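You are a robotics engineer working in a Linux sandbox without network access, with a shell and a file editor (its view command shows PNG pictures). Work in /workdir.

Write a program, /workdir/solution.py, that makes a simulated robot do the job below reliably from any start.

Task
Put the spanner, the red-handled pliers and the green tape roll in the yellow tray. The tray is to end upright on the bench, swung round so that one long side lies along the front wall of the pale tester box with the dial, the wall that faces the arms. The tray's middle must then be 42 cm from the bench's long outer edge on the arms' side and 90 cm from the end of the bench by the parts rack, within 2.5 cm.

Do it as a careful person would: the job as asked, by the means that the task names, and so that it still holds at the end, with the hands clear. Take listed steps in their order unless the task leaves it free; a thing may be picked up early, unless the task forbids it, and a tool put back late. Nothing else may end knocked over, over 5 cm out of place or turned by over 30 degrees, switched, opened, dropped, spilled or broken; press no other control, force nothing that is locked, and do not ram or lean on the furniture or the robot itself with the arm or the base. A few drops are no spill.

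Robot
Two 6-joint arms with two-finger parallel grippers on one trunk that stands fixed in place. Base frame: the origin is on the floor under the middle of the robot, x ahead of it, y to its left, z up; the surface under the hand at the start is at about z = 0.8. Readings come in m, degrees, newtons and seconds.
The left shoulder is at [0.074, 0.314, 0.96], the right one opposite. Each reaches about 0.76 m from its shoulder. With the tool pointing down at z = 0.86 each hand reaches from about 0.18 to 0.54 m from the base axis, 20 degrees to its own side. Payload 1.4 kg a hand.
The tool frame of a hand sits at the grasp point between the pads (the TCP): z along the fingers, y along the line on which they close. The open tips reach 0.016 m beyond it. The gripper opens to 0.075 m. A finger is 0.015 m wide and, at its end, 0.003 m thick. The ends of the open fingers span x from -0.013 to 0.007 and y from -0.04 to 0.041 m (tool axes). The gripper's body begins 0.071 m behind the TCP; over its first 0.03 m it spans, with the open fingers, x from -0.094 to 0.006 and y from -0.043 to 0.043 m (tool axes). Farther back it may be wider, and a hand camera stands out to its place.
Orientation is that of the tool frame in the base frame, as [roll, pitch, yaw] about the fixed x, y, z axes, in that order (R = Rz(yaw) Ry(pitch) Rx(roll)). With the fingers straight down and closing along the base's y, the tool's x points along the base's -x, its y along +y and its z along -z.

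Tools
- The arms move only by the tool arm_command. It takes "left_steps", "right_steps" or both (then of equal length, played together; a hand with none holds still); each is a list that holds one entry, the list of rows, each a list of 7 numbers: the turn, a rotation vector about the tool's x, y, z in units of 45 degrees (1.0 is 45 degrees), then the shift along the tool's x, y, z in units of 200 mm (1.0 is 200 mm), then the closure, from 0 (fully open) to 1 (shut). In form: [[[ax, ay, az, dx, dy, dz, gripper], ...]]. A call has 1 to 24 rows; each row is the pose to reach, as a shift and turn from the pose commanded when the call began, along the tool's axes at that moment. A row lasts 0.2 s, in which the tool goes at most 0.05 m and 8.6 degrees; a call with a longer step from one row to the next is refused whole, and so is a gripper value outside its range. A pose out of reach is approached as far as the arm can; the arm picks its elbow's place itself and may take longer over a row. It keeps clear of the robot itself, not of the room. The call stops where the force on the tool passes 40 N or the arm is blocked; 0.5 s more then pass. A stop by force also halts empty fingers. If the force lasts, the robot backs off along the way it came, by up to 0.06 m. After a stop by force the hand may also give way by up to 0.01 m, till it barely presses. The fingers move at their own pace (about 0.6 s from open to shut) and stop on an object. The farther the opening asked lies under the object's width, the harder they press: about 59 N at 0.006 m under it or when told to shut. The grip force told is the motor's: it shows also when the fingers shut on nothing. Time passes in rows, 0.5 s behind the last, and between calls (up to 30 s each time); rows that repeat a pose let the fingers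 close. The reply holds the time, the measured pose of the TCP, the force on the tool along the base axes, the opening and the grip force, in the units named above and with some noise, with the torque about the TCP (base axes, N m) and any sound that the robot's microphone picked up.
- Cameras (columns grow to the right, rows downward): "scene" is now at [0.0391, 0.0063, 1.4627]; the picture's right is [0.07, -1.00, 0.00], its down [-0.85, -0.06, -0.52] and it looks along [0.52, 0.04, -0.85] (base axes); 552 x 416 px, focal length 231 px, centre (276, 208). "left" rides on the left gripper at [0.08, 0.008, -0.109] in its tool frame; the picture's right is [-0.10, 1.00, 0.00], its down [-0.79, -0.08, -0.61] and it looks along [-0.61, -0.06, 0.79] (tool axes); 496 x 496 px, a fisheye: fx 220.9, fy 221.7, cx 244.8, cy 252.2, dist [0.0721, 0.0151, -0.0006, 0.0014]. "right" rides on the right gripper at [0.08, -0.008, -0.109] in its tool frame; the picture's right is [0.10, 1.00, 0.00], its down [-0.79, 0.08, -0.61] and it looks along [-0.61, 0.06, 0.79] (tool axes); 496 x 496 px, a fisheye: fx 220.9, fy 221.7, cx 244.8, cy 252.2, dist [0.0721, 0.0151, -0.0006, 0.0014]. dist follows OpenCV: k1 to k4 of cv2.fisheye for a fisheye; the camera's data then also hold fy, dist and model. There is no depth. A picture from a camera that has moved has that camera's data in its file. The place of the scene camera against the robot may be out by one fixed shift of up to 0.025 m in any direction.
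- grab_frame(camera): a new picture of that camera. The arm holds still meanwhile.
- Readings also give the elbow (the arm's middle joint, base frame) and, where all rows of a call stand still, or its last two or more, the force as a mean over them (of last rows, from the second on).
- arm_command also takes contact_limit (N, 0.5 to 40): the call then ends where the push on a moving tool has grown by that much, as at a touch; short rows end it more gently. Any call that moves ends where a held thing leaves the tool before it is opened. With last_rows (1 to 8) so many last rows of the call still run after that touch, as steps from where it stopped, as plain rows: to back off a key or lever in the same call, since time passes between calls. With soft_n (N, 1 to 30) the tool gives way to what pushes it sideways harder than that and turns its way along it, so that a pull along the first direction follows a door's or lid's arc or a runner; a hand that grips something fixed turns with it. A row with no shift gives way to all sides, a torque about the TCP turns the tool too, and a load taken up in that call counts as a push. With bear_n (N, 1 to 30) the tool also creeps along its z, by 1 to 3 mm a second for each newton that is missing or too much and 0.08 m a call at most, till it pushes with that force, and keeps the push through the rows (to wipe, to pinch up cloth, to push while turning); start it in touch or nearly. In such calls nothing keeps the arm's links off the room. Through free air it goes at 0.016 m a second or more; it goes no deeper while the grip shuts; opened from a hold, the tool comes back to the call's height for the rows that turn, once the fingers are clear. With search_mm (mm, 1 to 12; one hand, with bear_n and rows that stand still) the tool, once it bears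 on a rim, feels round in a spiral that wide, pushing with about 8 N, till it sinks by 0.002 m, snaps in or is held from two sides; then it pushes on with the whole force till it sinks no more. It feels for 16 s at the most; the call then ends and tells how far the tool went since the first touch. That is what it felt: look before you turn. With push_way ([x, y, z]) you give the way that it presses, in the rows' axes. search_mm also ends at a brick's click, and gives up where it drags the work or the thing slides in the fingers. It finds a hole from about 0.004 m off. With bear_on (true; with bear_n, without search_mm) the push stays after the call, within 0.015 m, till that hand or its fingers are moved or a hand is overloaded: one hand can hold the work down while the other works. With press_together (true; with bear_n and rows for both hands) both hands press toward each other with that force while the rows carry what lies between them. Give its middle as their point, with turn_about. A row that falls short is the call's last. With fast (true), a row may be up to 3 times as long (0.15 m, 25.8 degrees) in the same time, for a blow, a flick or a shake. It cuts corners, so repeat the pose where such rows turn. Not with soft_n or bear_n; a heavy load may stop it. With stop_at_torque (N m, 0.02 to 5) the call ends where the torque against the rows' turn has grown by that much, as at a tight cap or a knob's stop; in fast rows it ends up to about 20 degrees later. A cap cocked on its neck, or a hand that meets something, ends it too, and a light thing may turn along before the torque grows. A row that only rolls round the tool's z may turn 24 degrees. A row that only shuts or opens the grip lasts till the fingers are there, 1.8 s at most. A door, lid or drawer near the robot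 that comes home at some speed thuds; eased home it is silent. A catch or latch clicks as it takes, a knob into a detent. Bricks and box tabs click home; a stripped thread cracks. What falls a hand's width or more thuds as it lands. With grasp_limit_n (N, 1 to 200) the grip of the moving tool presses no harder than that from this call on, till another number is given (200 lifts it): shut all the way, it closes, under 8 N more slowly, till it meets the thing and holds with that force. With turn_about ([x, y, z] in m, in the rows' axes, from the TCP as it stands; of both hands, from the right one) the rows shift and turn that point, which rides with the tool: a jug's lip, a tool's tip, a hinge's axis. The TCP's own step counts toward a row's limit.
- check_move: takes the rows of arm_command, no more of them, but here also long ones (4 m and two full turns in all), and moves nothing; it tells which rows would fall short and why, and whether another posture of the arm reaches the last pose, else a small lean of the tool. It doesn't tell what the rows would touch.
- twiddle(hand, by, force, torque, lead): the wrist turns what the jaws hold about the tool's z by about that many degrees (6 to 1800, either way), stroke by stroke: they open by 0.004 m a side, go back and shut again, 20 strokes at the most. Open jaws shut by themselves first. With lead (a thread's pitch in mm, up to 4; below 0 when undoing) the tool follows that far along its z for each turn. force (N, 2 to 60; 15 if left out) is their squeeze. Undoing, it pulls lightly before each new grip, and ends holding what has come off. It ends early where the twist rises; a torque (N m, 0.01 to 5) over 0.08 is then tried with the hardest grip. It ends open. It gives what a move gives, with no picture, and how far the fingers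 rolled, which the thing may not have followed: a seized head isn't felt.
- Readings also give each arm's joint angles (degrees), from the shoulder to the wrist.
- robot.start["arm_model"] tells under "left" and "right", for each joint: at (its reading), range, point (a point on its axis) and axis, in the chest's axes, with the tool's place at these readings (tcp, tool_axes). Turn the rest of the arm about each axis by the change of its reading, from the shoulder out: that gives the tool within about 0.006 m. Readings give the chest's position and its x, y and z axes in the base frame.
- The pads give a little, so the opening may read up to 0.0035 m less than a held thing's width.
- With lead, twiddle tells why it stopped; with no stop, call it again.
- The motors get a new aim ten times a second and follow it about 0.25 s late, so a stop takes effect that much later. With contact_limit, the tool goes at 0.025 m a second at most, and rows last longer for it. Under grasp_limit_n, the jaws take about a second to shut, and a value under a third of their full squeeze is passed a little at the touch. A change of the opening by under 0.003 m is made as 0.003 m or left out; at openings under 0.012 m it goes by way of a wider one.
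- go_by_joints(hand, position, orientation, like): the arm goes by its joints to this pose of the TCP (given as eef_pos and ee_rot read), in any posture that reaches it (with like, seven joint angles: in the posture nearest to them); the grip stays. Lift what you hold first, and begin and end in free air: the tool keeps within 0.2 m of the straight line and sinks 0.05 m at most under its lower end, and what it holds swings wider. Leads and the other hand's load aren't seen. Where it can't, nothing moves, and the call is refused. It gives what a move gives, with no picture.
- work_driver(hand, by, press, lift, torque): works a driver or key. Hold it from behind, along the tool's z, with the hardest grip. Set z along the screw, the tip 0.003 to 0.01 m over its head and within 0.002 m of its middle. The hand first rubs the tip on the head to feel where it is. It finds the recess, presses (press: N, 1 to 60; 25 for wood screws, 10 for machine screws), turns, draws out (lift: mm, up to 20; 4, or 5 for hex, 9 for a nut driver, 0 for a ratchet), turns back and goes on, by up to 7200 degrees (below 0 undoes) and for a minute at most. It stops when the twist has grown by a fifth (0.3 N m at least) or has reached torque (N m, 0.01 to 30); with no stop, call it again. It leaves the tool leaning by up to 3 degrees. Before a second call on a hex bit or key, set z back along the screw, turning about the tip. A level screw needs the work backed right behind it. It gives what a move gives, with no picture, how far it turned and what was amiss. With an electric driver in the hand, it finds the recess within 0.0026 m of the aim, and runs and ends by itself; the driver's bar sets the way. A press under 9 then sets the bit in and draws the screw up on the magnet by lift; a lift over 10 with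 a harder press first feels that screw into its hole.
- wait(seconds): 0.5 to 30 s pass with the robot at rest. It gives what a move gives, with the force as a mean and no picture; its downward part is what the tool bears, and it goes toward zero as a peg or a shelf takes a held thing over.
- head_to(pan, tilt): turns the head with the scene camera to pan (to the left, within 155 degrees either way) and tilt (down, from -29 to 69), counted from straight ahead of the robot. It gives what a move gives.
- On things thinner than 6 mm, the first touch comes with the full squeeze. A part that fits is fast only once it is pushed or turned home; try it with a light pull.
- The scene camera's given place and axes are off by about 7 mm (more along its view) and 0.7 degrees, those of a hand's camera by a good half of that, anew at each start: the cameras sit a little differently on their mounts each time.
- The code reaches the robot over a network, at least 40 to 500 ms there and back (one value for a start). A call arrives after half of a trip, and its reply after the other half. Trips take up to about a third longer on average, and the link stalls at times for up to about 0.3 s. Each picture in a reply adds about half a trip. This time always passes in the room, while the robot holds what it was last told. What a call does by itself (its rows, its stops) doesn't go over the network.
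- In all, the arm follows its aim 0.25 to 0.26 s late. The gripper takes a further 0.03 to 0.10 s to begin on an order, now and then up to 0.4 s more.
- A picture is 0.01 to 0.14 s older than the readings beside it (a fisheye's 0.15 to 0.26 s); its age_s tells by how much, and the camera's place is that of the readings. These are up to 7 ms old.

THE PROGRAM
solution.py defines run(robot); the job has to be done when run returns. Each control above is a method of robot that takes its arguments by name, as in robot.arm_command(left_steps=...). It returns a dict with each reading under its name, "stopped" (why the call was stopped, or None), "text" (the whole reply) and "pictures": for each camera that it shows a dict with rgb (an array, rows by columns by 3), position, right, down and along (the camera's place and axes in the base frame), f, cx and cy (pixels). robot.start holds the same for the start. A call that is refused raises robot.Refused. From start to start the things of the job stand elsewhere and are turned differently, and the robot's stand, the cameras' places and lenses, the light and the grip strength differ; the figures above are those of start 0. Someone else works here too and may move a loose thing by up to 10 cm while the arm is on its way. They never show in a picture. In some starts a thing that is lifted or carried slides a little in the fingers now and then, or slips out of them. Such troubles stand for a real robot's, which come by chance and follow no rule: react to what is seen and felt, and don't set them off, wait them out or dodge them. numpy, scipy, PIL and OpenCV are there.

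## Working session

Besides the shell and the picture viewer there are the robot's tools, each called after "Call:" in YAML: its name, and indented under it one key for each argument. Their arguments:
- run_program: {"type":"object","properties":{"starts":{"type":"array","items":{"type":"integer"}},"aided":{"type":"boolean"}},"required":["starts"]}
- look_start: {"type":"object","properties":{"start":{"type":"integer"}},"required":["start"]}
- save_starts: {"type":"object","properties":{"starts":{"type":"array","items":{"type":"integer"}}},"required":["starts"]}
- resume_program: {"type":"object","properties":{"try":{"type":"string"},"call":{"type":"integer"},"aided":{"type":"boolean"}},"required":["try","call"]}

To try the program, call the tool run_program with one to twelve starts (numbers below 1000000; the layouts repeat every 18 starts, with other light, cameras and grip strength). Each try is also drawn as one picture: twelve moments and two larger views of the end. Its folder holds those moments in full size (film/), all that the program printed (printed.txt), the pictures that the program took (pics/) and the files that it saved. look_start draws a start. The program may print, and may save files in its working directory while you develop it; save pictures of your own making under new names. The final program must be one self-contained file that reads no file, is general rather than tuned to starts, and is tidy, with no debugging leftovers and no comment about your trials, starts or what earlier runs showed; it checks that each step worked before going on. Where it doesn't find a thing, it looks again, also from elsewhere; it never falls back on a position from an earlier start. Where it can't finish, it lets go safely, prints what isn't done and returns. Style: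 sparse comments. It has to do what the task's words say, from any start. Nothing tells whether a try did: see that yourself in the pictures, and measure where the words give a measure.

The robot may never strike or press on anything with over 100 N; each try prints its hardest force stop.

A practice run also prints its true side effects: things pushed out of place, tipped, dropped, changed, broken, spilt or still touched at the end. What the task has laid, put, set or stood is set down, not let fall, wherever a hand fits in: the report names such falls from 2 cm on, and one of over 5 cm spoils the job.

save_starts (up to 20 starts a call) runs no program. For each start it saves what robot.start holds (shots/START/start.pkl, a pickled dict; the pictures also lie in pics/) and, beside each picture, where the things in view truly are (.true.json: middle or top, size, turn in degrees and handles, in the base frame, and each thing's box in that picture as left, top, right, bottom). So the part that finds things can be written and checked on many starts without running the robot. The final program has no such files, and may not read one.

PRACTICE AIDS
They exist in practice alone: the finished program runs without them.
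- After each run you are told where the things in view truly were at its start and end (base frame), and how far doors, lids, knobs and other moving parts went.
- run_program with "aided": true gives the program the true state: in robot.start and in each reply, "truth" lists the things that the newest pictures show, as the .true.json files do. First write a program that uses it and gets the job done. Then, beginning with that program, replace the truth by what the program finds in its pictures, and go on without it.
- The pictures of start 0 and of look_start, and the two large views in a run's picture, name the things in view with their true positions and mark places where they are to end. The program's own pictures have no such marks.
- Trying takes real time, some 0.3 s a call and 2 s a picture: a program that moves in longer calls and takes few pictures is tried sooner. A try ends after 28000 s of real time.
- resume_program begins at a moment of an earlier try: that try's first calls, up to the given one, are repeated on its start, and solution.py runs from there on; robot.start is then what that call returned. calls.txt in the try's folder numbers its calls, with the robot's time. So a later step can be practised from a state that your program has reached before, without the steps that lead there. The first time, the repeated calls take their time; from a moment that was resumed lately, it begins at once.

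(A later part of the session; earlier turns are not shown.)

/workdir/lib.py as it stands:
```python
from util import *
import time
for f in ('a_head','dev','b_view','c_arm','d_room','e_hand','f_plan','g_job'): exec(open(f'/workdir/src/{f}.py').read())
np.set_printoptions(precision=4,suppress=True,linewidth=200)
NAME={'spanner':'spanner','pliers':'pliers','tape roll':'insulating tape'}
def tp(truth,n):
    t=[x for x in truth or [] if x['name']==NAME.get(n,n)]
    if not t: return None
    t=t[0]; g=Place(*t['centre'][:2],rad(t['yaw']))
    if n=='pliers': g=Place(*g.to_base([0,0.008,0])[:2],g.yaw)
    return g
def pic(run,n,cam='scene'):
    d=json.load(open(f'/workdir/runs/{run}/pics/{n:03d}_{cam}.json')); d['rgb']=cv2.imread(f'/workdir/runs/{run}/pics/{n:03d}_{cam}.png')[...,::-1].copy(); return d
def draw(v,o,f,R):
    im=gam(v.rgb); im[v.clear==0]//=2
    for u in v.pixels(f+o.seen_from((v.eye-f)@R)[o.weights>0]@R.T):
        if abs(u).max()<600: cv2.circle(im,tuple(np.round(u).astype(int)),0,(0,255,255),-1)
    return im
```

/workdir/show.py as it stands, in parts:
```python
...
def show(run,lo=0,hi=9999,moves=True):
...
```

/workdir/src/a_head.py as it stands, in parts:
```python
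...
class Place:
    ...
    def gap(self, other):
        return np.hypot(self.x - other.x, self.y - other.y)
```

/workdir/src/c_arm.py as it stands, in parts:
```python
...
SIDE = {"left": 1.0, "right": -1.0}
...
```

Call:
run_program:
  starts: [16,17,13,14,8,1]
  aided: true

```text
start 16: the program ran to its end; ended at 312 s after 141 calls; force stops 0; side effects: none; picture: runs/013_start16/film.png
truly, at the start (base frame, m): spanner middle [0.349, 0.384, 0.804], turned 12.0 degrees; parts tray middle [0.47, 0.07, 0.845], turned -65.0 degrees; pliers middle [0.457, 0.283, 0.808], turned 177.0 degrees; insulating tape middle [0.314, -0.157, 0.809], turned 125.0 degrees; bench end top [0.82, 0.32, 0.8], turned -90.0 degrees; long bolt middle [0.395, -0.302, 0.893], turned -95.0 degrees; long bolt middle [0.387, -0.395, 0.893], turned -95.0 degrees; pump cord middle [0.49, -0.368, 1.02]; tub at the bench end middle [0.54, -0.17, 0.821], turned -90.0 degrees; finished motor middle [0.344, -0.345, 0.875], turned -95.0 degrees; motor cover middle [0.344, -0.345, 0.996], turned -95.0 degrees; long bolt middle [0.363, -0.425, 0.893], turned -82.0 degrees; long bolt middle [0.573, 0.253, 0.898], turned -90.0 degrees; long bolt middle [0.573, 0.347, 0.898], turned -90.0 degrees; long bolt middle [0.302, -0.294, 0.893], turned -95.0 degrees; long bolt middle [0.294, -0.387, 0.893], turned -95.0 degrees
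truly, at the end (base frame, m): spanner middle [0.666, 0.066, 0.808], turned -111.0 degrees; parts tray middle [0.646, 0.059, 0.845], turned -90.0 degrees; pliers middle [0.662, 0.036, 0.817], turned 118.0 degrees; insulating tape middle [0.64, 0.14, 0.813], turned 84.0 degrees; bench end top [0.82, 0.32, 0.8], turned -90.0 degrees; motor cover middle [0.323, -0.478, 0.996], turned -82.0 degrees; long bolt middle [0.27, -0.438, 0.893], turned -82.0 degrees; motor cover middle [0.344, -0.345, 0.996], turned -95.0 degrees; long bolt middle [0.294, -0.387, 0.893], turned -95.0 degrees; long bolt middle [0.283, -0.531, 0.893], turned -82.0 degrees; long bolt middle [0.302, -0.294, 0.893], turned -95.0 degrees; long bolt middle [0.271, -0.554, 0.893], turned -93.0 degrees; long bolt middle [0.363, -0.425, 0.893], turned -82.0 degrees; motor cover middle [0.315, -0.603, 0.996], turned -93.0 degrees; finished motor middle [0.323, -0.478, 0.875], turned -82.0 degrees; finished motor middle [0.344, -0.345, 0.875], turned -95.0 degrees
truly, parts that move: tester switch turns from 0 (shut) to 44 (open) degrees: -0 at the start, -0 to -0 on the way, -0 at the end; test button slides from 0 (shut) to 4 (open) mm: -0 at the start, -0 to -0 on the way, -0 at the end

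start 17: the program ran to its end; ended at 298 s after 135 calls; force stops 0; side effects: none; picture: runs/013_start17/film.png
truly, at the start (base frame, m): spanner middle [0.358, 0.375, 0.804], turned -139.0 degrees; parts tray middle [0.47, -0.03, 0.845], turned -65.0 degrees; pliers middle [0.431, 0.191, 0.808], turned -179.0 degrees; insulating tape middle [0.431, -0.288, 0.809], turned 169.0 degrees; bench end top [0.82, 0.22, 0.8], turned -90.0 degrees; long bolt middle [0.368, -0.397, 0.893], turned -86.0 degrees; tub at the bench end middle [0.54, -0.27, 0.821], turned -90.0 degrees; long bolt middle [0.275, -0.404, 0.893], turned -86.0 degrees; finished motor middle [0.325, -0.447, 0.875], turned -86.0 degrees; long bolt middle [0.573, 0.247, 0.898], turned -90.0 degrees; motor cover middle [0.325, -0.447, 0.996], turned -86.0 degrees; pump cord middle [0.475, -0.452, 1.021]; long bolt middle [0.573, 0.153, 0.898], turned -90.0 degrees; open motor middle [0.62, 0.38, 0.875], turned -90.0 degrees; waiting motor middle [0.62, 0.2, 0.875], turned -90.0 degrees; motor cover middle [0.62, 0.2, 0.996], turned -90.0 degrees
truly, at the end (base frame, m): spanner middle [0.641, -0.021, 0.808], turned -126.0 degrees; parts tray middle [0.645, -0.042, 0.845], turned -90.0 degrees; pliers middle [0.651, -0.059, 0.813], turned 122.0 degrees; insulating tape middle [0.644, -0.011, 0.827], turned -105.0 degrees; motor cover middle [0.325, -0.447, 0.996], turned -86.0 degrees; long bolt middle [0.275, -0.404, 0.893], turned -86.0 degrees; long bolt middle [0.282, -0.497, 0.893], turned -86.0 degrees; long bolt middle [0.27, -0.538, 0.893], turned -82.0 degrees; motor cover middle [0.323, -0.578, 0.996], turned -82.0 degrees; finished motor middle [0.325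, -0.447, 0.875], turned -86.0 degrees; long bolt middle [0.368, -0.397, 0.893], turned -86.0 degrees; long bolt middle [0.283, -0.631, 0.893], turned -82.0 degrees; finished motor middle [0.323, -0.578, 0.875], turned -82.0 degrees; long bolt middle [0.271, -0.654, 0.893], turned -93.0 degrees; pump cord middle [0.475, -0.452, 1.021]; motor cover middle [0.315, -0.703, 0.996], turned -93.0 degrees
truly, parts that move: tester switch turns from 0 (shut) to 44 (open) degrees: -0 at the start, -0 to -0 on the way, -0 at the end; test button slides from 0 (shut) to 4 (open) mm: -0 at the start, -0 to -0 on the way, -0 at the end

start 13: the program ran to its end; ended at 315 s after 136 calls; force stops 0; side effects: none; picture: runs/013_start13/film.png
truly, at the start (base frame, m): spanner middle [0.406, 0.373, 0.804], turned -173.0 degrees; parts tray middle [0.47, -0.03, 0.845], turned -65.0 degrees; pliers middle [0.478, 0.241, 0.808], turned 86.0 degrees; insulating tape middle [0.376, -0.323, 0.809], turned -26.0 degrees; bench end top [0.82, 0.22, 0.8], turned -90.0 degrees; long bolt middle [0.368, -0.397, 0.893], turned -86.0 degrees; tub at the bench end middle [0.54, -0.27, 0.821], turned -90.0 degrees; long bolt middle [0.275, -0.404, 0.893], turned -86.0 degrees; finished motor middle [0.325, -0.447, 0.875], turned -86.0 degrees; long bolt middle [0.573, 0.247, 0.898], turned -90.0 degrees; motor cover middle [0.325, -0.447, 0.996], turned -86.0 degrees; pump cord middle [0.475, -0.452, 1.021]; long bolt middle [0.573, 0.153, 0.898], turned -90.0 degrees; open motor middle [0.62, 0.38, 0.875], turned -90.0 degrees; waiting motor middle [0.62, 0.2, 0.875], turned -90.0 degrees; motor cover middle [0.62, 0.2, 0.996], turned -90.0 degrees
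truly, at the end (base frame, m): spanner middle [0.642, -0.019, 0.808], turned -129.0 degrees; parts tray middle [0.643, -0.044, 0.845], turned -90.0 degrees; pliers middle [0.656, -0.051, 0.813], turned 119.0 degrees; insulating tape middle [0.635, -0.023, 0.83], turned -128.0 degrees; motor cover middle [0.325, -0.447, 0.996], turned -86.0 degrees; long bolt middle [0.275, -0.404, 0.893], turned -86.0 degrees; long bolt middle [0.282, -0.497, 0.893], turned -86.0 degrees; long bolt middle [0.27, -0.538, 0.893], turned -82.0 degrees; motor cover middle [0.323, -0.578, 0.996], turned -82.0 degrees; finished motor middle [0.325, -0.447, 0.875], turned -86.0 degrees; long bolt middle [0.368, -0.397, 0.893], turned -86.0 degrees; long bolt middle [0.283, -0.631, 0.893], turned -82.0 degrees; finished motor middle [0.323, -0.578, 0.875], turned -82.0 degrees; long bolt middle [0.271, -0.654, 0.893], turned -93.0 degrees; pump cord middle [0.475, -0.452, 1.021]; motor cover middle [0.315, -0.703, 0.996], turned -93.0 degrees
truly, parts that move: tester switch turns from 0 (shut) to 44 (open) degrees: -0 at the start, -0 to -0 on the way, -0 at the end; test button slides from 0 (shut) to 4 (open) mm: -0 at the start, -0 to -0 on the way, -0 at the end

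start 14: the program ran to its end; ended at 312 s after 134 calls; force stops 0; side effects: none; picture: runs/013_start14/film.png
truly, at the start (base frame, m): spanner middle [0.358, 0.392, 0.804], turned -89.0 degrees; parts tray middle [0.47, -0.03, 0.845], turned -65.0 degrees; pliers middle [0.39, 0.217, 0.808], turned 174.0 degrees; insulating tape middle [0.422, -0.291, 0.809], turned -38.0 degrees; long bolt middle [0.368, -0.397, 0.893], turned -86.0 degrees; long bolt middle [0.275, -0.404, 0.893], turned -86.0 degrees; tub at the bench end middle [0.54, -0.27, 0.821], turned -90.0 degrees; finished motor middle [0.325, -0.447, 0.875], turned -86.0 degrees; long bolt middle [0.573, 0.247, 0.898], turned -90.0 degrees; motor cover middle [0.325, -0.447, 0.996], turned -86.0 degrees; pump cord middle [0.475, -0.452, 1.021]; long bolt middle [0.573, 0.153, 0.898], turned -90.0 degrees; open motor middle [0.62, 0.38, 0.875], turned -90.0 degrees; waiting motor middle [0.62, 0.2, 0.875], turned -90.0 degrees; motor cover middle [0.62, 0.2, 0.996], turned -90.0 degrees; long bolt middle [0.667, 0.153, 0.898], turned -90.0 degrees
truly, at the end (base frame, m): spanner middle [0.643, -0.01, 0.808], turned -131.0 degrees; parts tray middle [0.642, -0.035, 0.845], turned -90.0 degrees; pliers middle [0.651, -0.036, 0.814], turned 121.0 degrees; insulating tape middle [0.638, -0.031, 0.832], turned -40.0 degrees; motor cover middle [0.325, -0.447, 0.996], turned -86.0 degrees; long bolt middle [0.275, -0.404, 0.893], turned -86.0 degrees; long bolt middle [0.282, -0.497, 0.893], turned -86.0 degrees; long bolt middle [0.27, -0.538, 0.893], turned -82.0 degrees; motor cover middle [0.323, -0.578, 0.996], turned -82.0 degrees; finished motor middle [0.325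, -0.447, 0.875], turned -86.0 degrees; long bolt middle [0.368, -0.397, 0.893], turned -86.0 degrees; long bolt middle [0.283, -0.631, 0.893], turned -82.0 degrees; finished motor middle [0.323, -0.578, 0.875], turned -82.0 degrees; long bolt middle [0.271, -0.654, 0.893], turned -93.0 degrees; pump cord middle [0.475, -0.452, 1.021]; motor cover middle [0.315, -0.703, 0.996], turned -93.0 degrees
truly, parts that move: tester switch turns from 0 (shut) to 44 (open) degrees: -0 at the start, -0 to -0 on the way, -0 at the end; test button slides from 0 (shut) to 4 (open) mm: -0 at the start, -0 to -0 on the way, -0 at the end

start 8: the program ran to its end; ended at 362 s after 141 calls; force stops 0; side effects: none; picture: runs/013_start8/film.png
truly, at the start (base frame, m): spanner middle [0.397, 0.447, 0.804], turned 113.0 degrees; parts tray middle [0.52, 0.02, 0.845], turned -65.0 degrees; pliers middle [0.432, 0.271, 0.808], turned 148.0 degrees; insulating tape middle [0.342, -0.265, 0.809], turned -101.0 degrees; bench end top [0.87, 0.27, 0.8], turned -90.0 degrees; long bolt middle [0.418, -0.347, 0.893], turned -86.0 degrees; tub at the bench end middle [0.59, -0.22, 0.821], turned -90.0 degrees; finished motor middle [0.375, -0.397, 0.875], turned -86.0 degrees; pump cord middle [0.525, -0.402, 1.021]; motor cover middle [0.375, -0.397, 0.996], turned -86.0 degrees; long bolt middle [0.325, -0.354, 0.893], turned -86.0 degrees; long bolt middle [0.623, 0.297, 0.898], turned -90.0 degrees; long bolt middle [0.623, 0.203, 0.898], turned -90.0 degrees; finished motor middle [0.373, -0.528, 0.875], turned -82.0 degrees; motor cover middle [0.373, -0.528, 0.996], turned -82.0 degrees; waiting motor middle [0.67, 0.25, 0.875], turned -90.0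 degrees
truly, at the end (base frame, m): spanner middle [0.68, 0.028, 0.808], turned 61.0 degrees; parts tray middle [0.694, 0.015, 0.845], turned -90.0 degrees; pliers middle [0.704, 0.02, 0.814], turned 120.0 degrees; insulating tape middle [0.718, 0.012, 0.83], turned 133.0 degrees; motor cover middle [0.375, -0.397, 0.996], turned -86.0 degrees; long bolt middle [0.32, -0.488, 0.893], turned -82.0 degrees; long bolt middle [0.332, -0.447, 0.893], turned -86.0 degrees; long bolt middle [0.325, -0.354, 0.893], turned -86.0 degrees; motor cover middle [0.373, -0.528, 0.996], turned -82.0 degrees; long bolt middle [0.333, -0.581, 0.893], turned -82.0 degrees; long bolt middle [0.321, -0.604, 0.893], turned -93.0 degrees; finished motor middle [0.375, -0.397, 0.875], turned -86.0 degrees; long bolt middle [0.413, -0.475, 0.893], turned -82.0 degrees; finished motor middle [0.373, -0.528, 0.875], turned -82.0 degrees; motor cover middle [0.365, -0.653, 0.996], turned -93.0 degrees; long bolt middle [0.418, -0.347, 0.893], turned -86.0 degrees
truly, parts that move: test button slides from 0 (shut) to 4 (open) mm: -0 at the start, -0 to -0 on the way, -0 at the end

start 1: the program ran to its end; ended at 310 s after 132 calls; force stops 0; side effects: none; picture: runs/013_start1/film.png
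truly, at the start (base frame, m): spanner middle [0.401, 0.405, 0.804], turned 175.0 degrees; parts tray middle [0.52, 0.02, 0.845], turned -65.0 degrees; pliers middle [0.373, 0.254, 0.808], turned 14.0 degrees; insulating tape middle [0.476, -0.227, 0.809], turned -149.0 degrees; bench end top [0.87, 0.27, 0.8], turned -90.0 degrees; long bolt middle [0.418, -0.347, 0.893], turned -86.0 degrees; tub at the bench end middle [0.59, -0.22, 0.821], turned -90.0 degrees; finished motor middle [0.375, -0.397, 0.875], turned -86.0 degrees; long bolt middle [0.425, -0.44, 0.893], turned -86.0 degrees; pump cord middle [0.525, -0.402, 1.021]; long bolt middle [0.325, -0.354, 0.893], turned -86.0 degrees; motor cover middle [0.375, -0.397, 0.996], turned -86.0 degrees; long bolt middle [0.32, -0.488, 0.893], turned -82.0 degrees; finished motor middle [0.373, -0.528, 0.875], turned -82.0 degrees; motor cover middle [0.373, -0.528, 0.996], turned -82.0 degrees; pump cord middle [0.554, -0.567, 0.987]
truly, at the end (base frame, m): spanner middle [0.68, 0.038, 0.808], turned -118.0 degrees; parts tray middle [0.694, 0.014, 0.845], turned -90.0 degrees; pliers middle [0.699, -0.001, 0.814], turned -69.0 degrees; insulating tape middle [0.701, -0.005, 0.83], turned -137.0 degrees; motor cover middle [0.375, -0.397, 0.996], turned -86.0 degrees; long bolt middle [0.325, -0.354, 0.893], turned -86.0 degrees; long bolt middle [0.332, -0.447, 0.893], turned -86.0 degrees; long bolt middle [0.32, -0.488, 0.893], turned -82.0 degrees; motor cover middle [0.373, -0.528, 0.996], turned -82.0 degrees; finished motor middle [0.375, -0.397, 0.875], turned -86.0 degrees; long bolt middle [0.333, -0.581, 0.893], turned -82.0 degrees; long bolt middle [0.321, -0.604, 0.893], turned -93.0 degrees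; long bolt middle [0.413, -0.475, 0.893], turned -82.0 degrees; long bolt middle [0.418, -0.347, 0.893], turned -86.0 degrees; finished motor middle [0.373, -0.528, 0.875], turned -82.0 degrees; motor cover middle [0.365, -0.653, 0.996], turned -93.0 degrees
truly, parts that move: tester switch turns from 0 (shut) to 44 (open) degrees: -0 at the start, -0 to -0 on the way, -0 at the end; test button slides from 0 (shut) to 4 (open) mm: -0 at the start, -0 to -0 on the way, -0 at the end
```

```bash
cd /workdir && cat > scan.py <<'E'
from show import *
import glob,os
def scan(run):
    L=log(run); out=[]; prev={}; gripped=False; fm=0; sl=[]
    for i,e in enumerate(L):
        t=e['tag']
        if t=='move':
            n=e['now']
            if max(n['left_grip_force'],n['right_grip_force'])>20: gripped=True
            f=max(np.linalg.norm(n[h+'_force']) for h in SIDE)
            if f>fm: fm,fi=f,i
            if n['stopped']: out.append('%d STOP %s'%(i,n['stopped'][:70]))
            for l in n['text'].split('\n'):
                if any(w in l for w in('sound','hear','thud','slip')): out.append('%d %s'%(i,l[:80]))
        if t=='trouble': out.append('%d TROUBLE %s'%(i,e['text'][:60]))
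        if t=='shot' and e['truth']:
            for nm in ('spanner','pliers','tape roll','parts tray'):
                g=tp(e['truth'],nm)
                if g:
                    if nm in prev and not prev[nm][1] and not gripped and g.gap(prev[nm][0])>0.004: out.append('%d %s moved %.0fmm'%(i,nm,1e3*g.gap(prev[nm][0])))
                    prev[nm]=[g,False]
            if gripped:
                for v in prev.values(): v[1]=True
            gripped=max(e['now']['left_grip_force'],e['now']['right_grip_force'])>20
    S=[e for e in L if e['tag']=='sight']
    print(run,'Fmax %.0f@%d'%(fm,fi),'sights %d minq %.2f'%(len(S),min(e['support'] for e in S)),'slides',sum(e['tag']=='slide' for e in L),'; '.join(out))
for pat in sys.argv[1:]:
    for d in sorted(glob.glob('runs/'+pat+'*')): scan(os.path.basename(d))
E
python3 scan.py 012 013; python3 - <<'E'
from show import *
L=log('013_start1'); print([e for e in L if e['tag']=='move'][20]['now']['text'])
E
```

```text
012_start0 Fmax 15@178 sights 17 minq 0.27 slides 8 40 spanner moved 96mm; 60 TROUBLE the fingers did not get down beside the spanner
012_start15 Fmax 15@116 sights 6 minq 0.82 slides 7 
012_start16 Fmax 12@11 sights 24 minq 0.42 slides 6 76 TROUBLE the hand camera does not show the pliers; 102 TROUBLE the hand camera does not show the pliers; 128 TROUBLE the hand camera does not show the pliers; 154 TROUBLE the hand camera does not show the pliers; 180 TROUBLE the hand camera does not show the pliers
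013_start1 Fmax 15@168 sights 7 minq 0.63 slides 6 
013_start13 Fmax 15@80 sights 6 minq 0.79 slides 7 
013_start14 Fmax 17@85 sights 6 minq 0.86 slides 6 
013_start16 Fmax 14@57 sights 9 minq 0.71 slides 6 
013_start17 Fmax 16@43 sights 6 minq 0.84 slides 7 
013_start8 Fmax 17@41 sights 8 minq 0.82 slides 7 
time_s: 103.6
left_eef_pos: [0.4972, 0.0289, 0.8218]
left_ee_rot: [179.2, 0.0, -95.6]
left_force: [0.0, 0.1, 0.9]
left_torque: [-0.01, 0.05, 0.0]
left_width: 0.0125
left_grip_force: 55.9
left_joint angles: [27.1, 60.2, 0.0, 50.1, 70.4, 89.7, 111.6]
left_elbow: [0.2819, 0.1858, 1.091]
right_eef_pos: [0.1655, -0.4236, 1.0756]
right_ee_rot: [-179.9, 23.1, 130.2]
right_force: [-0.4, -0.9, 0.3]
right_torque: [-0.03, 0.01, 0.02]
right_width: 0.075
right_grip_force: 0.0
right_joint angles: [-49.4, -29.7, 0.0, 103.9, 82.7, 90.2, 0.4]
right_elbow: [-0.0119, -0.2159, 1.189]
left joints allow a turn about the tool's z of: [30.0, 0.0]
chest position: [-0.0001, 0.0, 0.96]
chest axes: [[1.0, 0.0, 0.0], [0.0, 1.0, 0.0], [0.0, 0.0, 1.0]]
head pan, tilt: [12.0, 52.0]
```

Call:
run_program:
  starts: [4,5,7,11,6,9,10,12,20,33,34,35]
  aided: true

```text
start 4: the simulator could not run this start; take another

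start 5: the simulator could not run this start; take another

start 7: the simulator could not run this start; take another

start 11: the simulator could not run this start; take another

start 6: the program ran to its end; ended at 316 s after 138 calls; force stops 0; side effects: none; picture: runs/014_start6/film.png
truly, at the start (base frame, m): spanner middle [0.449, 0.426, 0.804], turned -133.0 degrees; parts tray middle [0.47, -0.03, 0.845], turned -65.0 degrees; pliers middle [0.351, 0.208, 0.808], turned -179.0 degrees; insulating tape middle [0.378, -0.3, 0.809], turned 132.0 degrees; bench end top [0.82, 0.22, 0.8], turned -90.0 degrees; long bolt middle [0.368, -0.397, 0.893], turned -86.0 degrees; long bolt middle [0.275, -0.404, 0.893], turned -86.0 degrees; tub at the bench end middle [0.54, -0.27, 0.821], turned -90.0 degrees; finished motor middle [0.325, -0.447, 0.875], turned -86.0 degrees; long bolt middle [0.573, 0.247, 0.898], turned -90.0 degrees; motor cover middle [0.325, -0.447, 0.996], turned -86.0 degrees; pump cord middle [0.475, -0.452, 1.021]; long bolt middle [0.573, 0.153, 0.898], turned -90.0 degrees; open motor middle [0.62, 0.38, 0.875], turned -90.0 degrees; waiting motor middle [0.62, 0.2, 0.875], turned -90.0 degrees; motor cover middle [0.62, 0.2, 0.996], turned -90.0 degrees
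truly, at the end (base frame, m): spanner middle [0.659, -0.003, 0.808], turned -136.0 degrees; parts tray middle [0.645, -0.037, 0.845], turned -90.0 degrees; pliers middle [0.668, -0.037, 0.813], turned 115.0 degrees; insulating tape middle [0.63, -0.031, 0.827], turned 36.0 degrees; motor cover middle [0.325, -0.447, 0.996], turned -86.0 degrees; long bolt middle [0.275, -0.404, 0.893], turned -86.0 degrees; long bolt middle [0.282, -0.497, 0.893], turned -86.0 degrees; long bolt middle [0.27, -0.538, 0.893], turned -82.0 degrees; motor cover middle [0.323, -0.578, 0.996], turned -82.0 degrees; finished motor middle [0.325, -0.447, 0.875], turned -86.0 degrees; long bolt middle [0.368, -0.397, 0.893], turned -86.0 degrees; long bolt middle [0.283, -0.631, 0.893], turned -82.0 degrees; finished motor middle [0.323, -0.578, 0.875], turned -82.0 degrees; pump cord middle [0.475, -0.452, 1.021]; long bolt middle [0.271, -0.654, 0.893], turned -93.0 degrees; motor cover middle [0.315, -0.703, 0.996], turned -93.0 degrees
truly, parts that move: tester switch turns from 0 (shut) to 44 (open) degrees: -0 at the start, -0 to -0 on the way, -0 at the end; test button slides from 0 (shut) to 4 (open) mm: -0 at the start, -0 to -0 on the way, -0 at the end

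start 9: the program ran to its end; ended at 320 s after 145 calls; force stops 0; side effects: none; picture: runs/014_start9/film.png
truly, at the start (base frame, m): spanner middle [0.348, 0.372, 0.804], turned 17.0 degrees; parts tray middle [0.47, -0.03, 0.845], turned -65.0 degrees; pliers middle [0.383, 0.214, 0.808], turned -176.0 degrees; insulating tape middle [0.29, -0.288, 0.809], turned 82.0 degrees; bench end top [0.82, 0.22, 0.8], turned -90.0 degrees; long bolt middle [0.368, -0.397, 0.893], turned -86.0 degrees; tub at the bench end middle [0.54, -0.27, 0.821], turned -90.0 degrees; long bolt middle [0.275, -0.404, 0.893], turned -86.0 degrees; finished motor middle [0.325, -0.447, 0.875], turned -86.0 degrees; long bolt middle [0.573, 0.247, 0.898], turned -90.0 degrees; motor cover middle [0.325, -0.447, 0.996], turned -86.0 degrees; pump cord middle [0.475, -0.452, 1.021]; long bolt middle [0.573, 0.153, 0.898], turned -90.0 degrees; open motor middle [0.62, 0.38, 0.875], turned -90.0 degrees; waiting motor middle [0.62, 0.2, 0.875], turned -90.0 degrees; motor cover middle [0.62, 0.2, 0.996], turned -90.0 degrees
truly, at the end (base frame, m): spanner middle [0.645, -0.017, 0.808], turned 49.0 degrees; parts tray middle [0.645, -0.042, 0.845], turned -90.0 degrees; pliers middle [0.642, -0.056, 0.814], turned 112.0 degrees; insulating tape middle [0.646, -0.023, 0.828], turned -12.0 degrees; motor cover middle [0.325, -0.447, 0.996], turned -86.0 degrees; long bolt middle [0.275, -0.404, 0.893], turned -86.0 degrees; long bolt middle [0.282, -0.497, 0.893], turned -86.0 degrees; long bolt middle [0.27, -0.538, 0.893], turned -82.0 degrees; motor cover middle [0.323, -0.578, 0.996], turned -82.0 degrees; finished motor middle [0.325, -0.447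, 0.875], turned -86.0 degrees; long bolt middle [0.368, -0.397, 0.893], turned -86.0 degrees; long bolt middle [0.283, -0.631, 0.893], turned -82.0 degrees; finished motor middle [0.323, -0.578, 0.875], turned -82.0 degrees; pump cord middle [0.475, -0.452, 1.021]; long bolt middle [0.271, -0.654, 0.893], turned -93.0 degrees; motor cover middle [0.315, -0.703, 0.996], turned -93.0 degrees
truly, parts that move: tester switch turns from 0 (shut) to 44 (open) degrees: -0 at the start, -0 to -0 on the way, -0 at the end; test button slides from 0 (shut) to 4 (open) mm: -0 at the start, -0 to -0 on the way, -0 at the end

start 10: the program ran to its end; ended at 319 s after 149 calls; force stops 0; side effects: none; picture: runs/014_start10/film.png
truly, at the start (base frame, m): spanner middle [0.425, 0.447, 0.804], turned -52.0 degrees; parts tray middle [0.52, 0.07, 0.845], turned -65.0 degrees; pliers middle [0.425, 0.321, 0.808], turned -8.0 degrees; insulating tape middle [0.375, -0.197, 0.809], turned -25.0 degrees; bench end top [0.87, 0.32, 0.8], turned -90.0 degrees; long bolt middle [0.418, -0.297, 0.893], turned -86.0 degrees; long bolt middle [0.325, -0.304, 0.893], turned -86.0 degrees; finished motor middle [0.375, -0.347, 0.875], turned -86.0 degrees; motor cover middle [0.375, -0.347, 0.996], turned -86.0 degrees; long bolt middle [0.332, -0.397, 0.893], turned -86.0 degrees; tub at the bench end middle [0.59, -0.17, 0.821], turned -90.0 degrees; long bolt middle [0.32, -0.438, 0.893], turned -82.0 degrees; pump cord middle [0.525, -0.352, 1.021]; long bolt middle [0.623, 0.253, 0.898], turned -90.0 degrees; long bolt middle [0.623, 0.347, 0.898], turned -90.0 degrees; finished motor middle [0.373, -0.478, 0.875], turned -82.0 degrees
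truly, at the end (base frame, m): spanner middle [0.688, 0.066, 0.808], turned 62.0 degrees; parts tray middle [0.694, 0.062, 0.845], turned -90.0 degrees; pliers middle [0.691, 0.048, 0.817], turned -69.0 degrees; insulating tape middle [0.643, 0.027, 0.819], turned -60.0 degrees; bench end top [0.87, 0.32, 0.8], turned -90.0 degrees; long bolt middle [0.32, -0.438, 0.893], turned -82.0 degrees; motor cover middle [0.373, -0.478, 0.996], turned -82.0 degrees; motor cover middle [0.375, -0.347, 0.996], turned -86.0 degrees; long bolt middle [0.332, -0.397, 0.893], turned -86.0 degrees; long bolt middle [0.325, -0.304, 0.893], turned -86.0 degrees; long bolt middle [0.333, -0.531, 0.893], turned -82.0 degrees; long bolt middle [0.321, -0.554, 0.893], turned -93.0 degrees; motor cover middle [0.365, -0.603, 0.996], turned -93.0 degrees; finished motor middle [0.373, -0.478, 0.875], turned -82.0 degrees; finished motor middle [0.375, -0.347, 0.875], turned -86.0 degrees; long bolt middle [0.413, -0.425, 0.893], turned -82.0 degrees
truly, parts that move: test button slides from 0 (shut) to 4 (open) mm: -0 at the start, -0 to -0 on the way, -0 at the end

start 12: the program ran to its end; ended at 316 s after 141 calls; force stops 0; side effects: none; picture: runs/014_start12/film.png
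truly, at the start (base frame, m): spanner middle [0.335, 0.332, 0.804], turned 2.0 degrees; parts tray middle [0.47, -0.03, 0.845], turned -65.0 degrees; pliers middle [0.421, 0.244, 0.808], turned -5.0 degrees; insulating tape middle [0.408, -0.266, 0.809], turned 177.0 degrees; bench end top [0.82, 0.22, 0.8], turned -90.0 degrees; long bolt middle [0.368, -0.397, 0.893], turned -86.0 degrees; long bolt middle [0.275, -0.404, 0.893], turned -86.0 degrees; tub at the bench end middle [0.54, -0.27, 0.821], turned -90.0 degrees; finished motor middle [0.325, -0.447, 0.875], turned -86.0 degrees; motor cover middle [0.325, -0.447, 0.996], turned -86.0 degrees; long bolt middle [0.573, 0.247, 0.898], turned -90.0 degrees; pump cord middle [0.475, -0.452, 1.021]; long bolt middle [0.573, 0.153, 0.898], turned -90.0 degrees; open motor middle [0.62, 0.38, 0.875], turned -90.0 degrees; waiting motor middle [0.62, 0.2, 0.875], turned -90.0 degrees; motor cover middle [0.62, 0.2, 0.996], turned -90.0 degrees
truly, at the end (base frame, m): spanner middle [0.648, -0.007, 0.808], turned 52.0 degrees; parts tray middle [0.644, -0.036, 0.845], turned -90.0 degrees; pliers middle [0.653, -0.056, 0.814], turned -109.0 degrees; insulating tape middle [0.627, 0.028, 0.813], turned -161.0 degrees; motor cover middle [0.325, -0.447, 0.996], turned -86.0 degrees; long bolt middle [0.275, -0.404, 0.893], turned -86.0 degrees; long bolt middle [0.282, -0.497, 0.893], turned -86.0 degrees; long bolt middle [0.27, -0.538, 0.893], turned -82.0 degrees; motor cover middle [0.323, -0.578, 0.996], turned -82.0 degrees; finished motor middle [0.325, -0.447, 0.875], turned -86.0 degrees; long bolt middle [0.368, -0.397, 0.893], turned -86.0 degrees; long bolt middle [0.283, -0.631, 0.893], turned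 -82.0 degrees; finished motor middle [0.323, -0.578, 0.875], turned -82.0 degrees; pump cord middle [0.475, -0.452, 1.021]; long bolt middle [0.271, -0.654, 0.893], turned -93.0 degrees; motor cover middle [0.315, -0.703, 0.996], turned -93.0 degrees
truly, parts that move: tester switch turns from 0 (shut) to 44 (open) degrees: -0 at the start, -0 to -0 on the way, -0 at the end; test button slides from 0 (shut) to 4 (open) mm: -0 at the start, -0 to -0 on the way, -0 at the end

start 20: the program ran to its end; ended at 405 s after 175 calls; force stops 0; side effects: none; picture: runs/014_start20/film.png
truly, at the start (base frame, m): spanner middle [0.43, 0.353, 0.804], turned 143.0 degrees; parts tray middle [0.47, -0.03, 0.845], turned -65.0 degrees; pliers middle [0.38, 0.201, 0.808], turned -2.0 degrees; insulating tape middle [0.407, -0.27, 0.809], turned 43.0 degrees; bench end top [0.82, 0.22, 0.8], turned -90.0 degrees; long bolt middle [0.368, -0.397, 0.893], turned -86.0 degrees; long bolt middle [0.275, -0.404, 0.893], turned -86.0 degrees; finished motor middle [0.325, -0.447, 0.875], turned -86.0 degrees; tub at the bench end middle [0.54, -0.27, 0.821], turned -90.0 degrees; motor cover middle [0.325, -0.447, 0.996], turned -86.0 degrees; long bolt middle [0.573, 0.247, 0.898], turned -90.0 degrees; pump cord middle [0.475, -0.452, 1.021]; long bolt middle [0.573, 0.153, 0.898], turned -90.0 degrees; open motor middle [0.62, 0.38, 0.875], turned -90.0 degrees; waiting motor middle [0.62, 0.2, 0.875], turned -90.0 degrees; motor cover middle [0.62, 0.2, 0.996], turned -90.0 degrees
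truly, at the end (base frame, m): spanner middle [0.658, -0.026, 0.808], turned -128.0 degrees; parts tray middle [0.646, -0.041, 0.845], turned -90.0 degrees; pliers middle [0.654, -0.04, 0.818], turned -58.0 degrees; insulating tape middle [0.653, -0.028, 0.834], turned 32.0 degrees; motor cover middle [0.325, -0.447, 0.996], turned -86.0 degrees; long bolt middle [0.275, -0.404, 0.893], turned -86.0 degrees; long bolt middle [0.282, -0.497, 0.893], turned -86.0 degrees; long bolt middle [0.27, -0.538, 0.893], turned -82.0 degrees; motor cover middle [0.323, -0.578, 0.996], turned -82.0 degrees; finished motor middle [0.325, -0.447, 0.875], turned -86.0 degrees; long bolt middle [0.368, -0.397, 0.893], turned -86.0 degrees; long bolt middle [0.283, -0.631, 0.893], turned -82.0 degrees; long bolt middle [0.271, -0.654, 0.893], turned -93.0 degrees; finished motor middle [0.323, -0.578, 0.875], turned -82.0 degrees; pump cord middle [0.475, -0.452, 1.021]; motor cover middle [0.315, -0.703, 0.996], turned -93.0 degrees
truly, parts that move: test button slides from 0 (shut) to 4 (open) mm: -0 at the start, -0 to -0 on the way, -0 at the end
Setback: a move was stopped: stopped in row 9 (left hand): the held thing left the tool; the commanded pose is now the measured one.

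start 33: the program ran to its end; ended at 335 s after 145 calls; force stops 0; side effects: none; picture: runs/014_start33/film.png
truly, at the start (base frame, m): spanner middle [0.389, 0.394, 0.804], turned -7.0 degrees; parts tray middle [0.52, 0.02, 0.845], turned -65.0 degrees; pliers middle [0.506, 0.307, 0.808], turned -1.0 degrees; insulating tape middle [0.396, -0.28, 0.809], turned 57.0 degrees; bench end top [0.87, 0.27, 0.8], turned -90.0 degrees; long bolt middle [0.418, -0.347, 0.893], turned -86.0 degrees; tub at the bench end middle [0.59, -0.22, 0.821], turned -90.0 degrees; finished motor middle [0.375, -0.397, 0.875], turned -86.0 degrees; pump cord middle [0.525, -0.402, 1.021]; long bolt middle [0.325, -0.354, 0.893], turned -86.0 degrees; motor cover middle [0.375, -0.397, 0.996], turned -86.0 degrees; long bolt middle [0.623, 0.297, 0.898], turned -90.0 degrees; long bolt middle [0.623, 0.203, 0.898], turned -90.0 degrees; long bolt middle [0.32, -0.488, 0.893], turned -82.0 degrees; finished motor middle [0.373, -0.528, 0.875], turned -82.0 degrees; motor cover middle [0.373, -0.528, 0.996], turned -82.0 degrees
truly, at the end (base frame, m): spanner middle [0.678, 0.03, 0.808], turned 59.0 degrees; parts tray middle [0.695, 0.009, 0.845], turned -89.0 degrees; pliers middle [0.691, -0.01, 0.815], turned -73.0 degrees; insulating tape middle [0.658, -0.047, 0.819], turned 57.0 degrees; motor cover middle [0.375, -0.397, 0.996], turned -86.0 degrees; long bolt middle [0.32, -0.488, 0.893], turned -82.0 degrees; long bolt middle [0.332, -0.447, 0.893], turned -86.0 degrees; long bolt middle [0.325, -0.354, 0.893], turned -86.0 degrees; motor cover middle [0.373, -0.528, 0.996], turned -82.0 degrees; long bolt middle [0.333, -0.581,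 0.893], turned -82.0 degrees; long bolt middle [0.321, -0.604, 0.893], turned -93.0 degrees; finished motor middle [0.375, -0.397, 0.875], turned -86.0 degrees; long bolt middle [0.413, -0.475, 0.893], turned -82.0 degrees; finished motor middle [0.373, -0.528, 0.875], turned -82.0 degrees; long bolt middle [0.418, -0.347, 0.893], turned -86.0 degrees; motor cover middle [0.365, -0.653, 0.996], turned -93.0 degrees
truly, parts that move: tester switch turns from 0 (shut) to 44 (open) degrees: -0 at the start, -0 to -0 on the way, -0 at the end; test button slides from 0 (shut) to 4 (open) mm: -0 at the start, -0 to -0 on the way, -0 at the end

start 34: the simulator could not run this start; take another

start 35: the program ran to its end; ended at 330 s after 136 calls; force stops 0; side effects: none; picture: runs/014_start35/film.png
truly, at the start (base frame, m): spanner middle [0.358, 0.375, 0.804], turned -139.0 degrees; parts tray middle [0.47, -0.03, 0.845], turned -65.0 degrees; pliers middle [0.431, 0.191, 0.808], turned -179.0 degrees; insulating tape middle [0.431, -0.288, 0.809], turned 169.0 degrees; bench end top [0.82, 0.22, 0.8], turned -90.0 degrees; long bolt middle [0.368, -0.397, 0.893], turned -86.0 degrees; long bolt middle [0.275, -0.404, 0.893], turned -86.0 degrees; tub at the bench end middle [0.54, -0.27, 0.821], turned -90.0 degrees; finished motor middle [0.325, -0.447, 0.875], turned -86.0 degrees; long bolt middle [0.573, 0.247, 0.898], turned -90.0 degrees; motor cover middle [0.325, -0.447, 0.996], turned -86.0 degrees; pump cord middle [0.475, -0.452, 1.021]; long bolt middle [0.573, 0.153, 0.898], turned -90.0 degrees; open motor middle [0.62, 0.38, 0.875], turned -90.0 degrees; waiting motor middle [0.62, 0.2, 0.875],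 turned -90.0 degrees; motor cover middle [0.62, 0.2, 0.996], turned -90.0 degrees
truly, at the end (base frame, m): spanner middle [0.641, -0.016, 0.808], turned -127.0 degrees; parts tray middle [0.645, -0.041, 0.845], turned -90.0 degrees; pliers middle [0.649, -0.058, 0.813], turned 121.0 degrees; insulating tape middle [0.648, -0.018, 0.827], turned -97.0 degrees; motor cover middle [0.325, -0.447, 0.996], turned -86.0 degrees; long bolt middle [0.275, -0.404, 0.893], turned -86.0 degrees; long bolt middle [0.282, -0.497, 0.893], turned -86.0 degrees; long bolt middle [0.27, -0.538, 0.893], turned -82.0 degrees; motor cover middle [0.323, -0.578, 0.996], turned -82.0 degrees; finished motor middle [0.325, -0.447, 0.875], turned -86.0 degrees; long bolt middle [0.368, -0.397, 0.893], turned -86.0 degrees; long bolt middle [0.283, -0.631, 0.893], turned -82.0 degrees; finished motor middle [0.323, -0.578, 0.875], turned -82.0 degrees; long bolt middle [0.271, -0.654, 0.893], turned -93.0 degrees; pump cord middle [0.475, -0.452, 1.021]; motor cover middle [0.315, -0.703, 0.996], turned -93.0 degrees
truly, parts that move: tester switch turns from 0 (shut) to 44 (open) degrees: -0 at the start, -0 to -0 on the way, -0 at the end; test button slides from 0 (shut) to 4 (open) mm: -0 at the start, -0 to -0 on the way, -0 at the end
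```

```bash
cd /workdir && python3 scan.py 014; python3 - <<'E'
from show import *
L=log('014_start20'); i=[k for k,e in enumerate(L) if e['tag']=='trouble'][0]
show('014_start20',i-12,i+40)
print(L[i-1]['now']['text'][-400:])
E
```

```text
014_start10 Fmax 17@130 sights 9 minq 0.32 slides 9 71 pliers moved 63mm
014_start12 Fmax 16@183 sights 9 minq 0.71 slides 6 
014_start20 Fmax 14@124 sights 13 minq 0.33 slides 8 71 pliers moved 57mm; 90 STOP stopped in row 9 (left hand): the held thing left the tool; the comman; 90 heard: thud; 91 TROUBLE a move was stopped: stopped in row 9 (left hand): the held t
014_start33 Fmax 16@78 sights 9 minq 0.00 slides 7 106 tape roll moved 69mm
014_start35 Fmax 16@79 sights 6 minq 0.82 slides 7 
014_start6 Fmax 15@11 sights 7 minq 0.82 slides 7 
014_start9 Fmax 16@126 sights 9 minq 0.77 slides 8 
79 164s l n4 [0.387 0.263 0.923] (3 16 0) w0.0750 F[1, -1, 0]   
80 shot#13 left
81 sight#13 pliers [0.391 0.264 0.797] 4 s0.95 q0.96 e0.03 true [0.394 0.264] 5
82 169s l n14 [0.390 0.263 0.888] (4 17 0) w0.0750 F[0, 0, 2] B  
83 171s l n5 [0.386 0.264 0.868] (4 16 0) w0.0750 F[-2, 0, 1]   
84 shot#14 left
85 sight#14 pliers [0.394 0.265 0.798] 4 s0.96 q0.95 e0.03 true [0.394 0.264] 5
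86 177s l n14 [0.390 0.265 0.826] (5 16 0) w0.0750 F[-1, -1, 1] B  
87 178s l n4 [0.390 0.265 0.814] (5 16 0) w0.0750 F[0, -1, 2] B  
88 180s l n4 [0.389 0.265 0.812] (5 16 0) w0.0750 F[-1, 0, 5] B  
89 181s l n3 [0.390 0.264 0.812] (5 16 0) w0.0485 F[-2, 0, 5]   
90 184s l n9 [0.388 0.265 0.928] (5 15 0) w0.0000 F[-2, 0, 1]  stopped in row 9 (left hand): the held thing left the tool;  heard: thud stopped in row 9 (left hand): the held thing left the tool; the commanded pose is now the measured one
91 trouble text=a move was stopped: stopped in row 9 (left hand): the held thing left the tool; the commanded pose is now the measured one
92 186s l n3 [0.388 0.265 0.928] (5 15 0) w0.0300 F[0, 0, 1]   
93 187s l n2 [0.386 0.265 0.934] (5 14 0) w0.0300 F[-1, 0, -2]   
94 191s l n17 [0.115 0.451 1.075] (70 23 0) w0.0300 F[2, 0, 0]   
95 shot#15 scene
96 tray [0.474 -0.022 0.800] 115 s0.95 q1.00 true [0.468 -0.031] -65
97 scene tape roll [0.412 -0.260] 0 s0.93
98 scene pliers [0.384 0.338] 0 s0.88
99 202s l n24 [0.269 0.137 1.097] (-38 22 1) w0.0300 F[-2, 2, -2]   
100 205s l n10 [0.434 0.001 1.007] (-38 21 1) w0.0300 F[-9, 7, -6]   
101 shot#16 left
102 tray [0.464 -0.018 0.793] -66 s0.76 q0.91 true [0.468 -0.031] -65
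103 contents seen=1.0 area=[28.080 0.000 0.000]
104 GRASP left [0.379 0.338 0.817] (0 16 0) c0.7
105 211s l n3 [0.435 -0.001 1.007] (-38 22 1) w0.0745 F[-3, 2, -2]   
106 215s l n18 [0.376 0.339 0.924] (0 15 0) w0.0745 F[-5, -2, -2]   
107 shot#17 left
108 sight#17 pliers [0.378 0.326 0.796] -1 s0.96 q0.98 e0.03 true [0.381 0.346] 0
109 221s l n14 [0.379 0.327 0.885] (-1 17 0) w0.0745 F[0, 0, 2] B  
110 222s l n4 [0.373 0.326 0.867] (-1 16 0) w0.0745 F[-1, 0, 0]   
111 shot#18 left
112 sight#18 pliers [0.381 0.327 0.798] -1 s0.96 q0.95 e0.03 true [0.381 0.346] 0
113 228s l n14 [0.378 0.327 0.826] (-1 16 0) w0.0745 F[0, 1, 2] B  
114 230s l n4 [0.378 0.327 0.814] (-1 16 0) w0.0745 F[0, 1, 1] B  
115 231s l n4 [0.379 0.327 0.813] (-1 16 0) w0.0745 F[0, 0, 6] B  
116 233s l n3 [0.379 0.327 0.813] (-1 16 0) w0.0483 F[-1, 0, 6]   
117 235s l n9 [0.370 0.326 0.924] (-1 14 0) w0.0483 F[0, -1, -5]   
118 237s l n3 [0.380 0.327 0.944] (-1 15 0) w0.0483 F[-4, -1, -5]   
119 RELEASE left [0.472 -0.020 0.821] (-35 16 0) c1.3
120 241s l n18 [0.471 -0.017 0.951] (-35 22 0) w0.0483 F[-8, 7, -5]   
121 242s l n2 [0.472 -0.018 0.943] (-35 22 0) w0.0483 F[-2, 2, -3]   
122 shot#19 scene
123 tray [0.474 -0.022 0.800] -65 s0.80 q0.83 true [0.468 -0.031] -65
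124 247s l n14 [0.473 -0.020 0.900] (-35 19 0) w0.0483 F[-10, 9, -4] B  
125 250s l n14 [0.472 -0.020 0.857] (-35 16 0) w0.0483 F[0, -1, -1] B  
126 253s l n12 [0.473 -0.021 0.825] (-35 16 0) w0.0483 F[0, 0, 1] B  
127 255s l n4 [0.474 -0.021 0.824] (-35 17 0) w0.0483 F[0, -1, 3] B  
128 256s l n3 [0.476 -0.022 0.824] (-34 17 0) w0.0643 F[4, -4, 3]   
129 259s l n9 [0.477 -0.022 0.928] (-35 22 0) w0.0643 F[-3, 2, -3]   
130 260s l n2 [0.475 -0.021 0.939] (-35 23 0) w0.0643 F[10, -8, 2]   
angles: [-49.9, -30.1, 0.0, 104.1, 83.3, 90.1, 0.1]
right_elbow: [-0.012, -0.2141, 1.1879]
left joints allow a turn about the tool's z of: [130.0, -110.0]
chest position: [0.0001, 0.0, 0.9601]
chest axes: [[1.0, 0.0, 0.0], [0.0, 1.0, 0.0], [0.0, 0.0, 1.0]]
head pan, tilt: [11.9, 51.9]
heard: thud
stopped in row 9 (left hand): the held thing left the tool; the commanded pose is now the measured one
```

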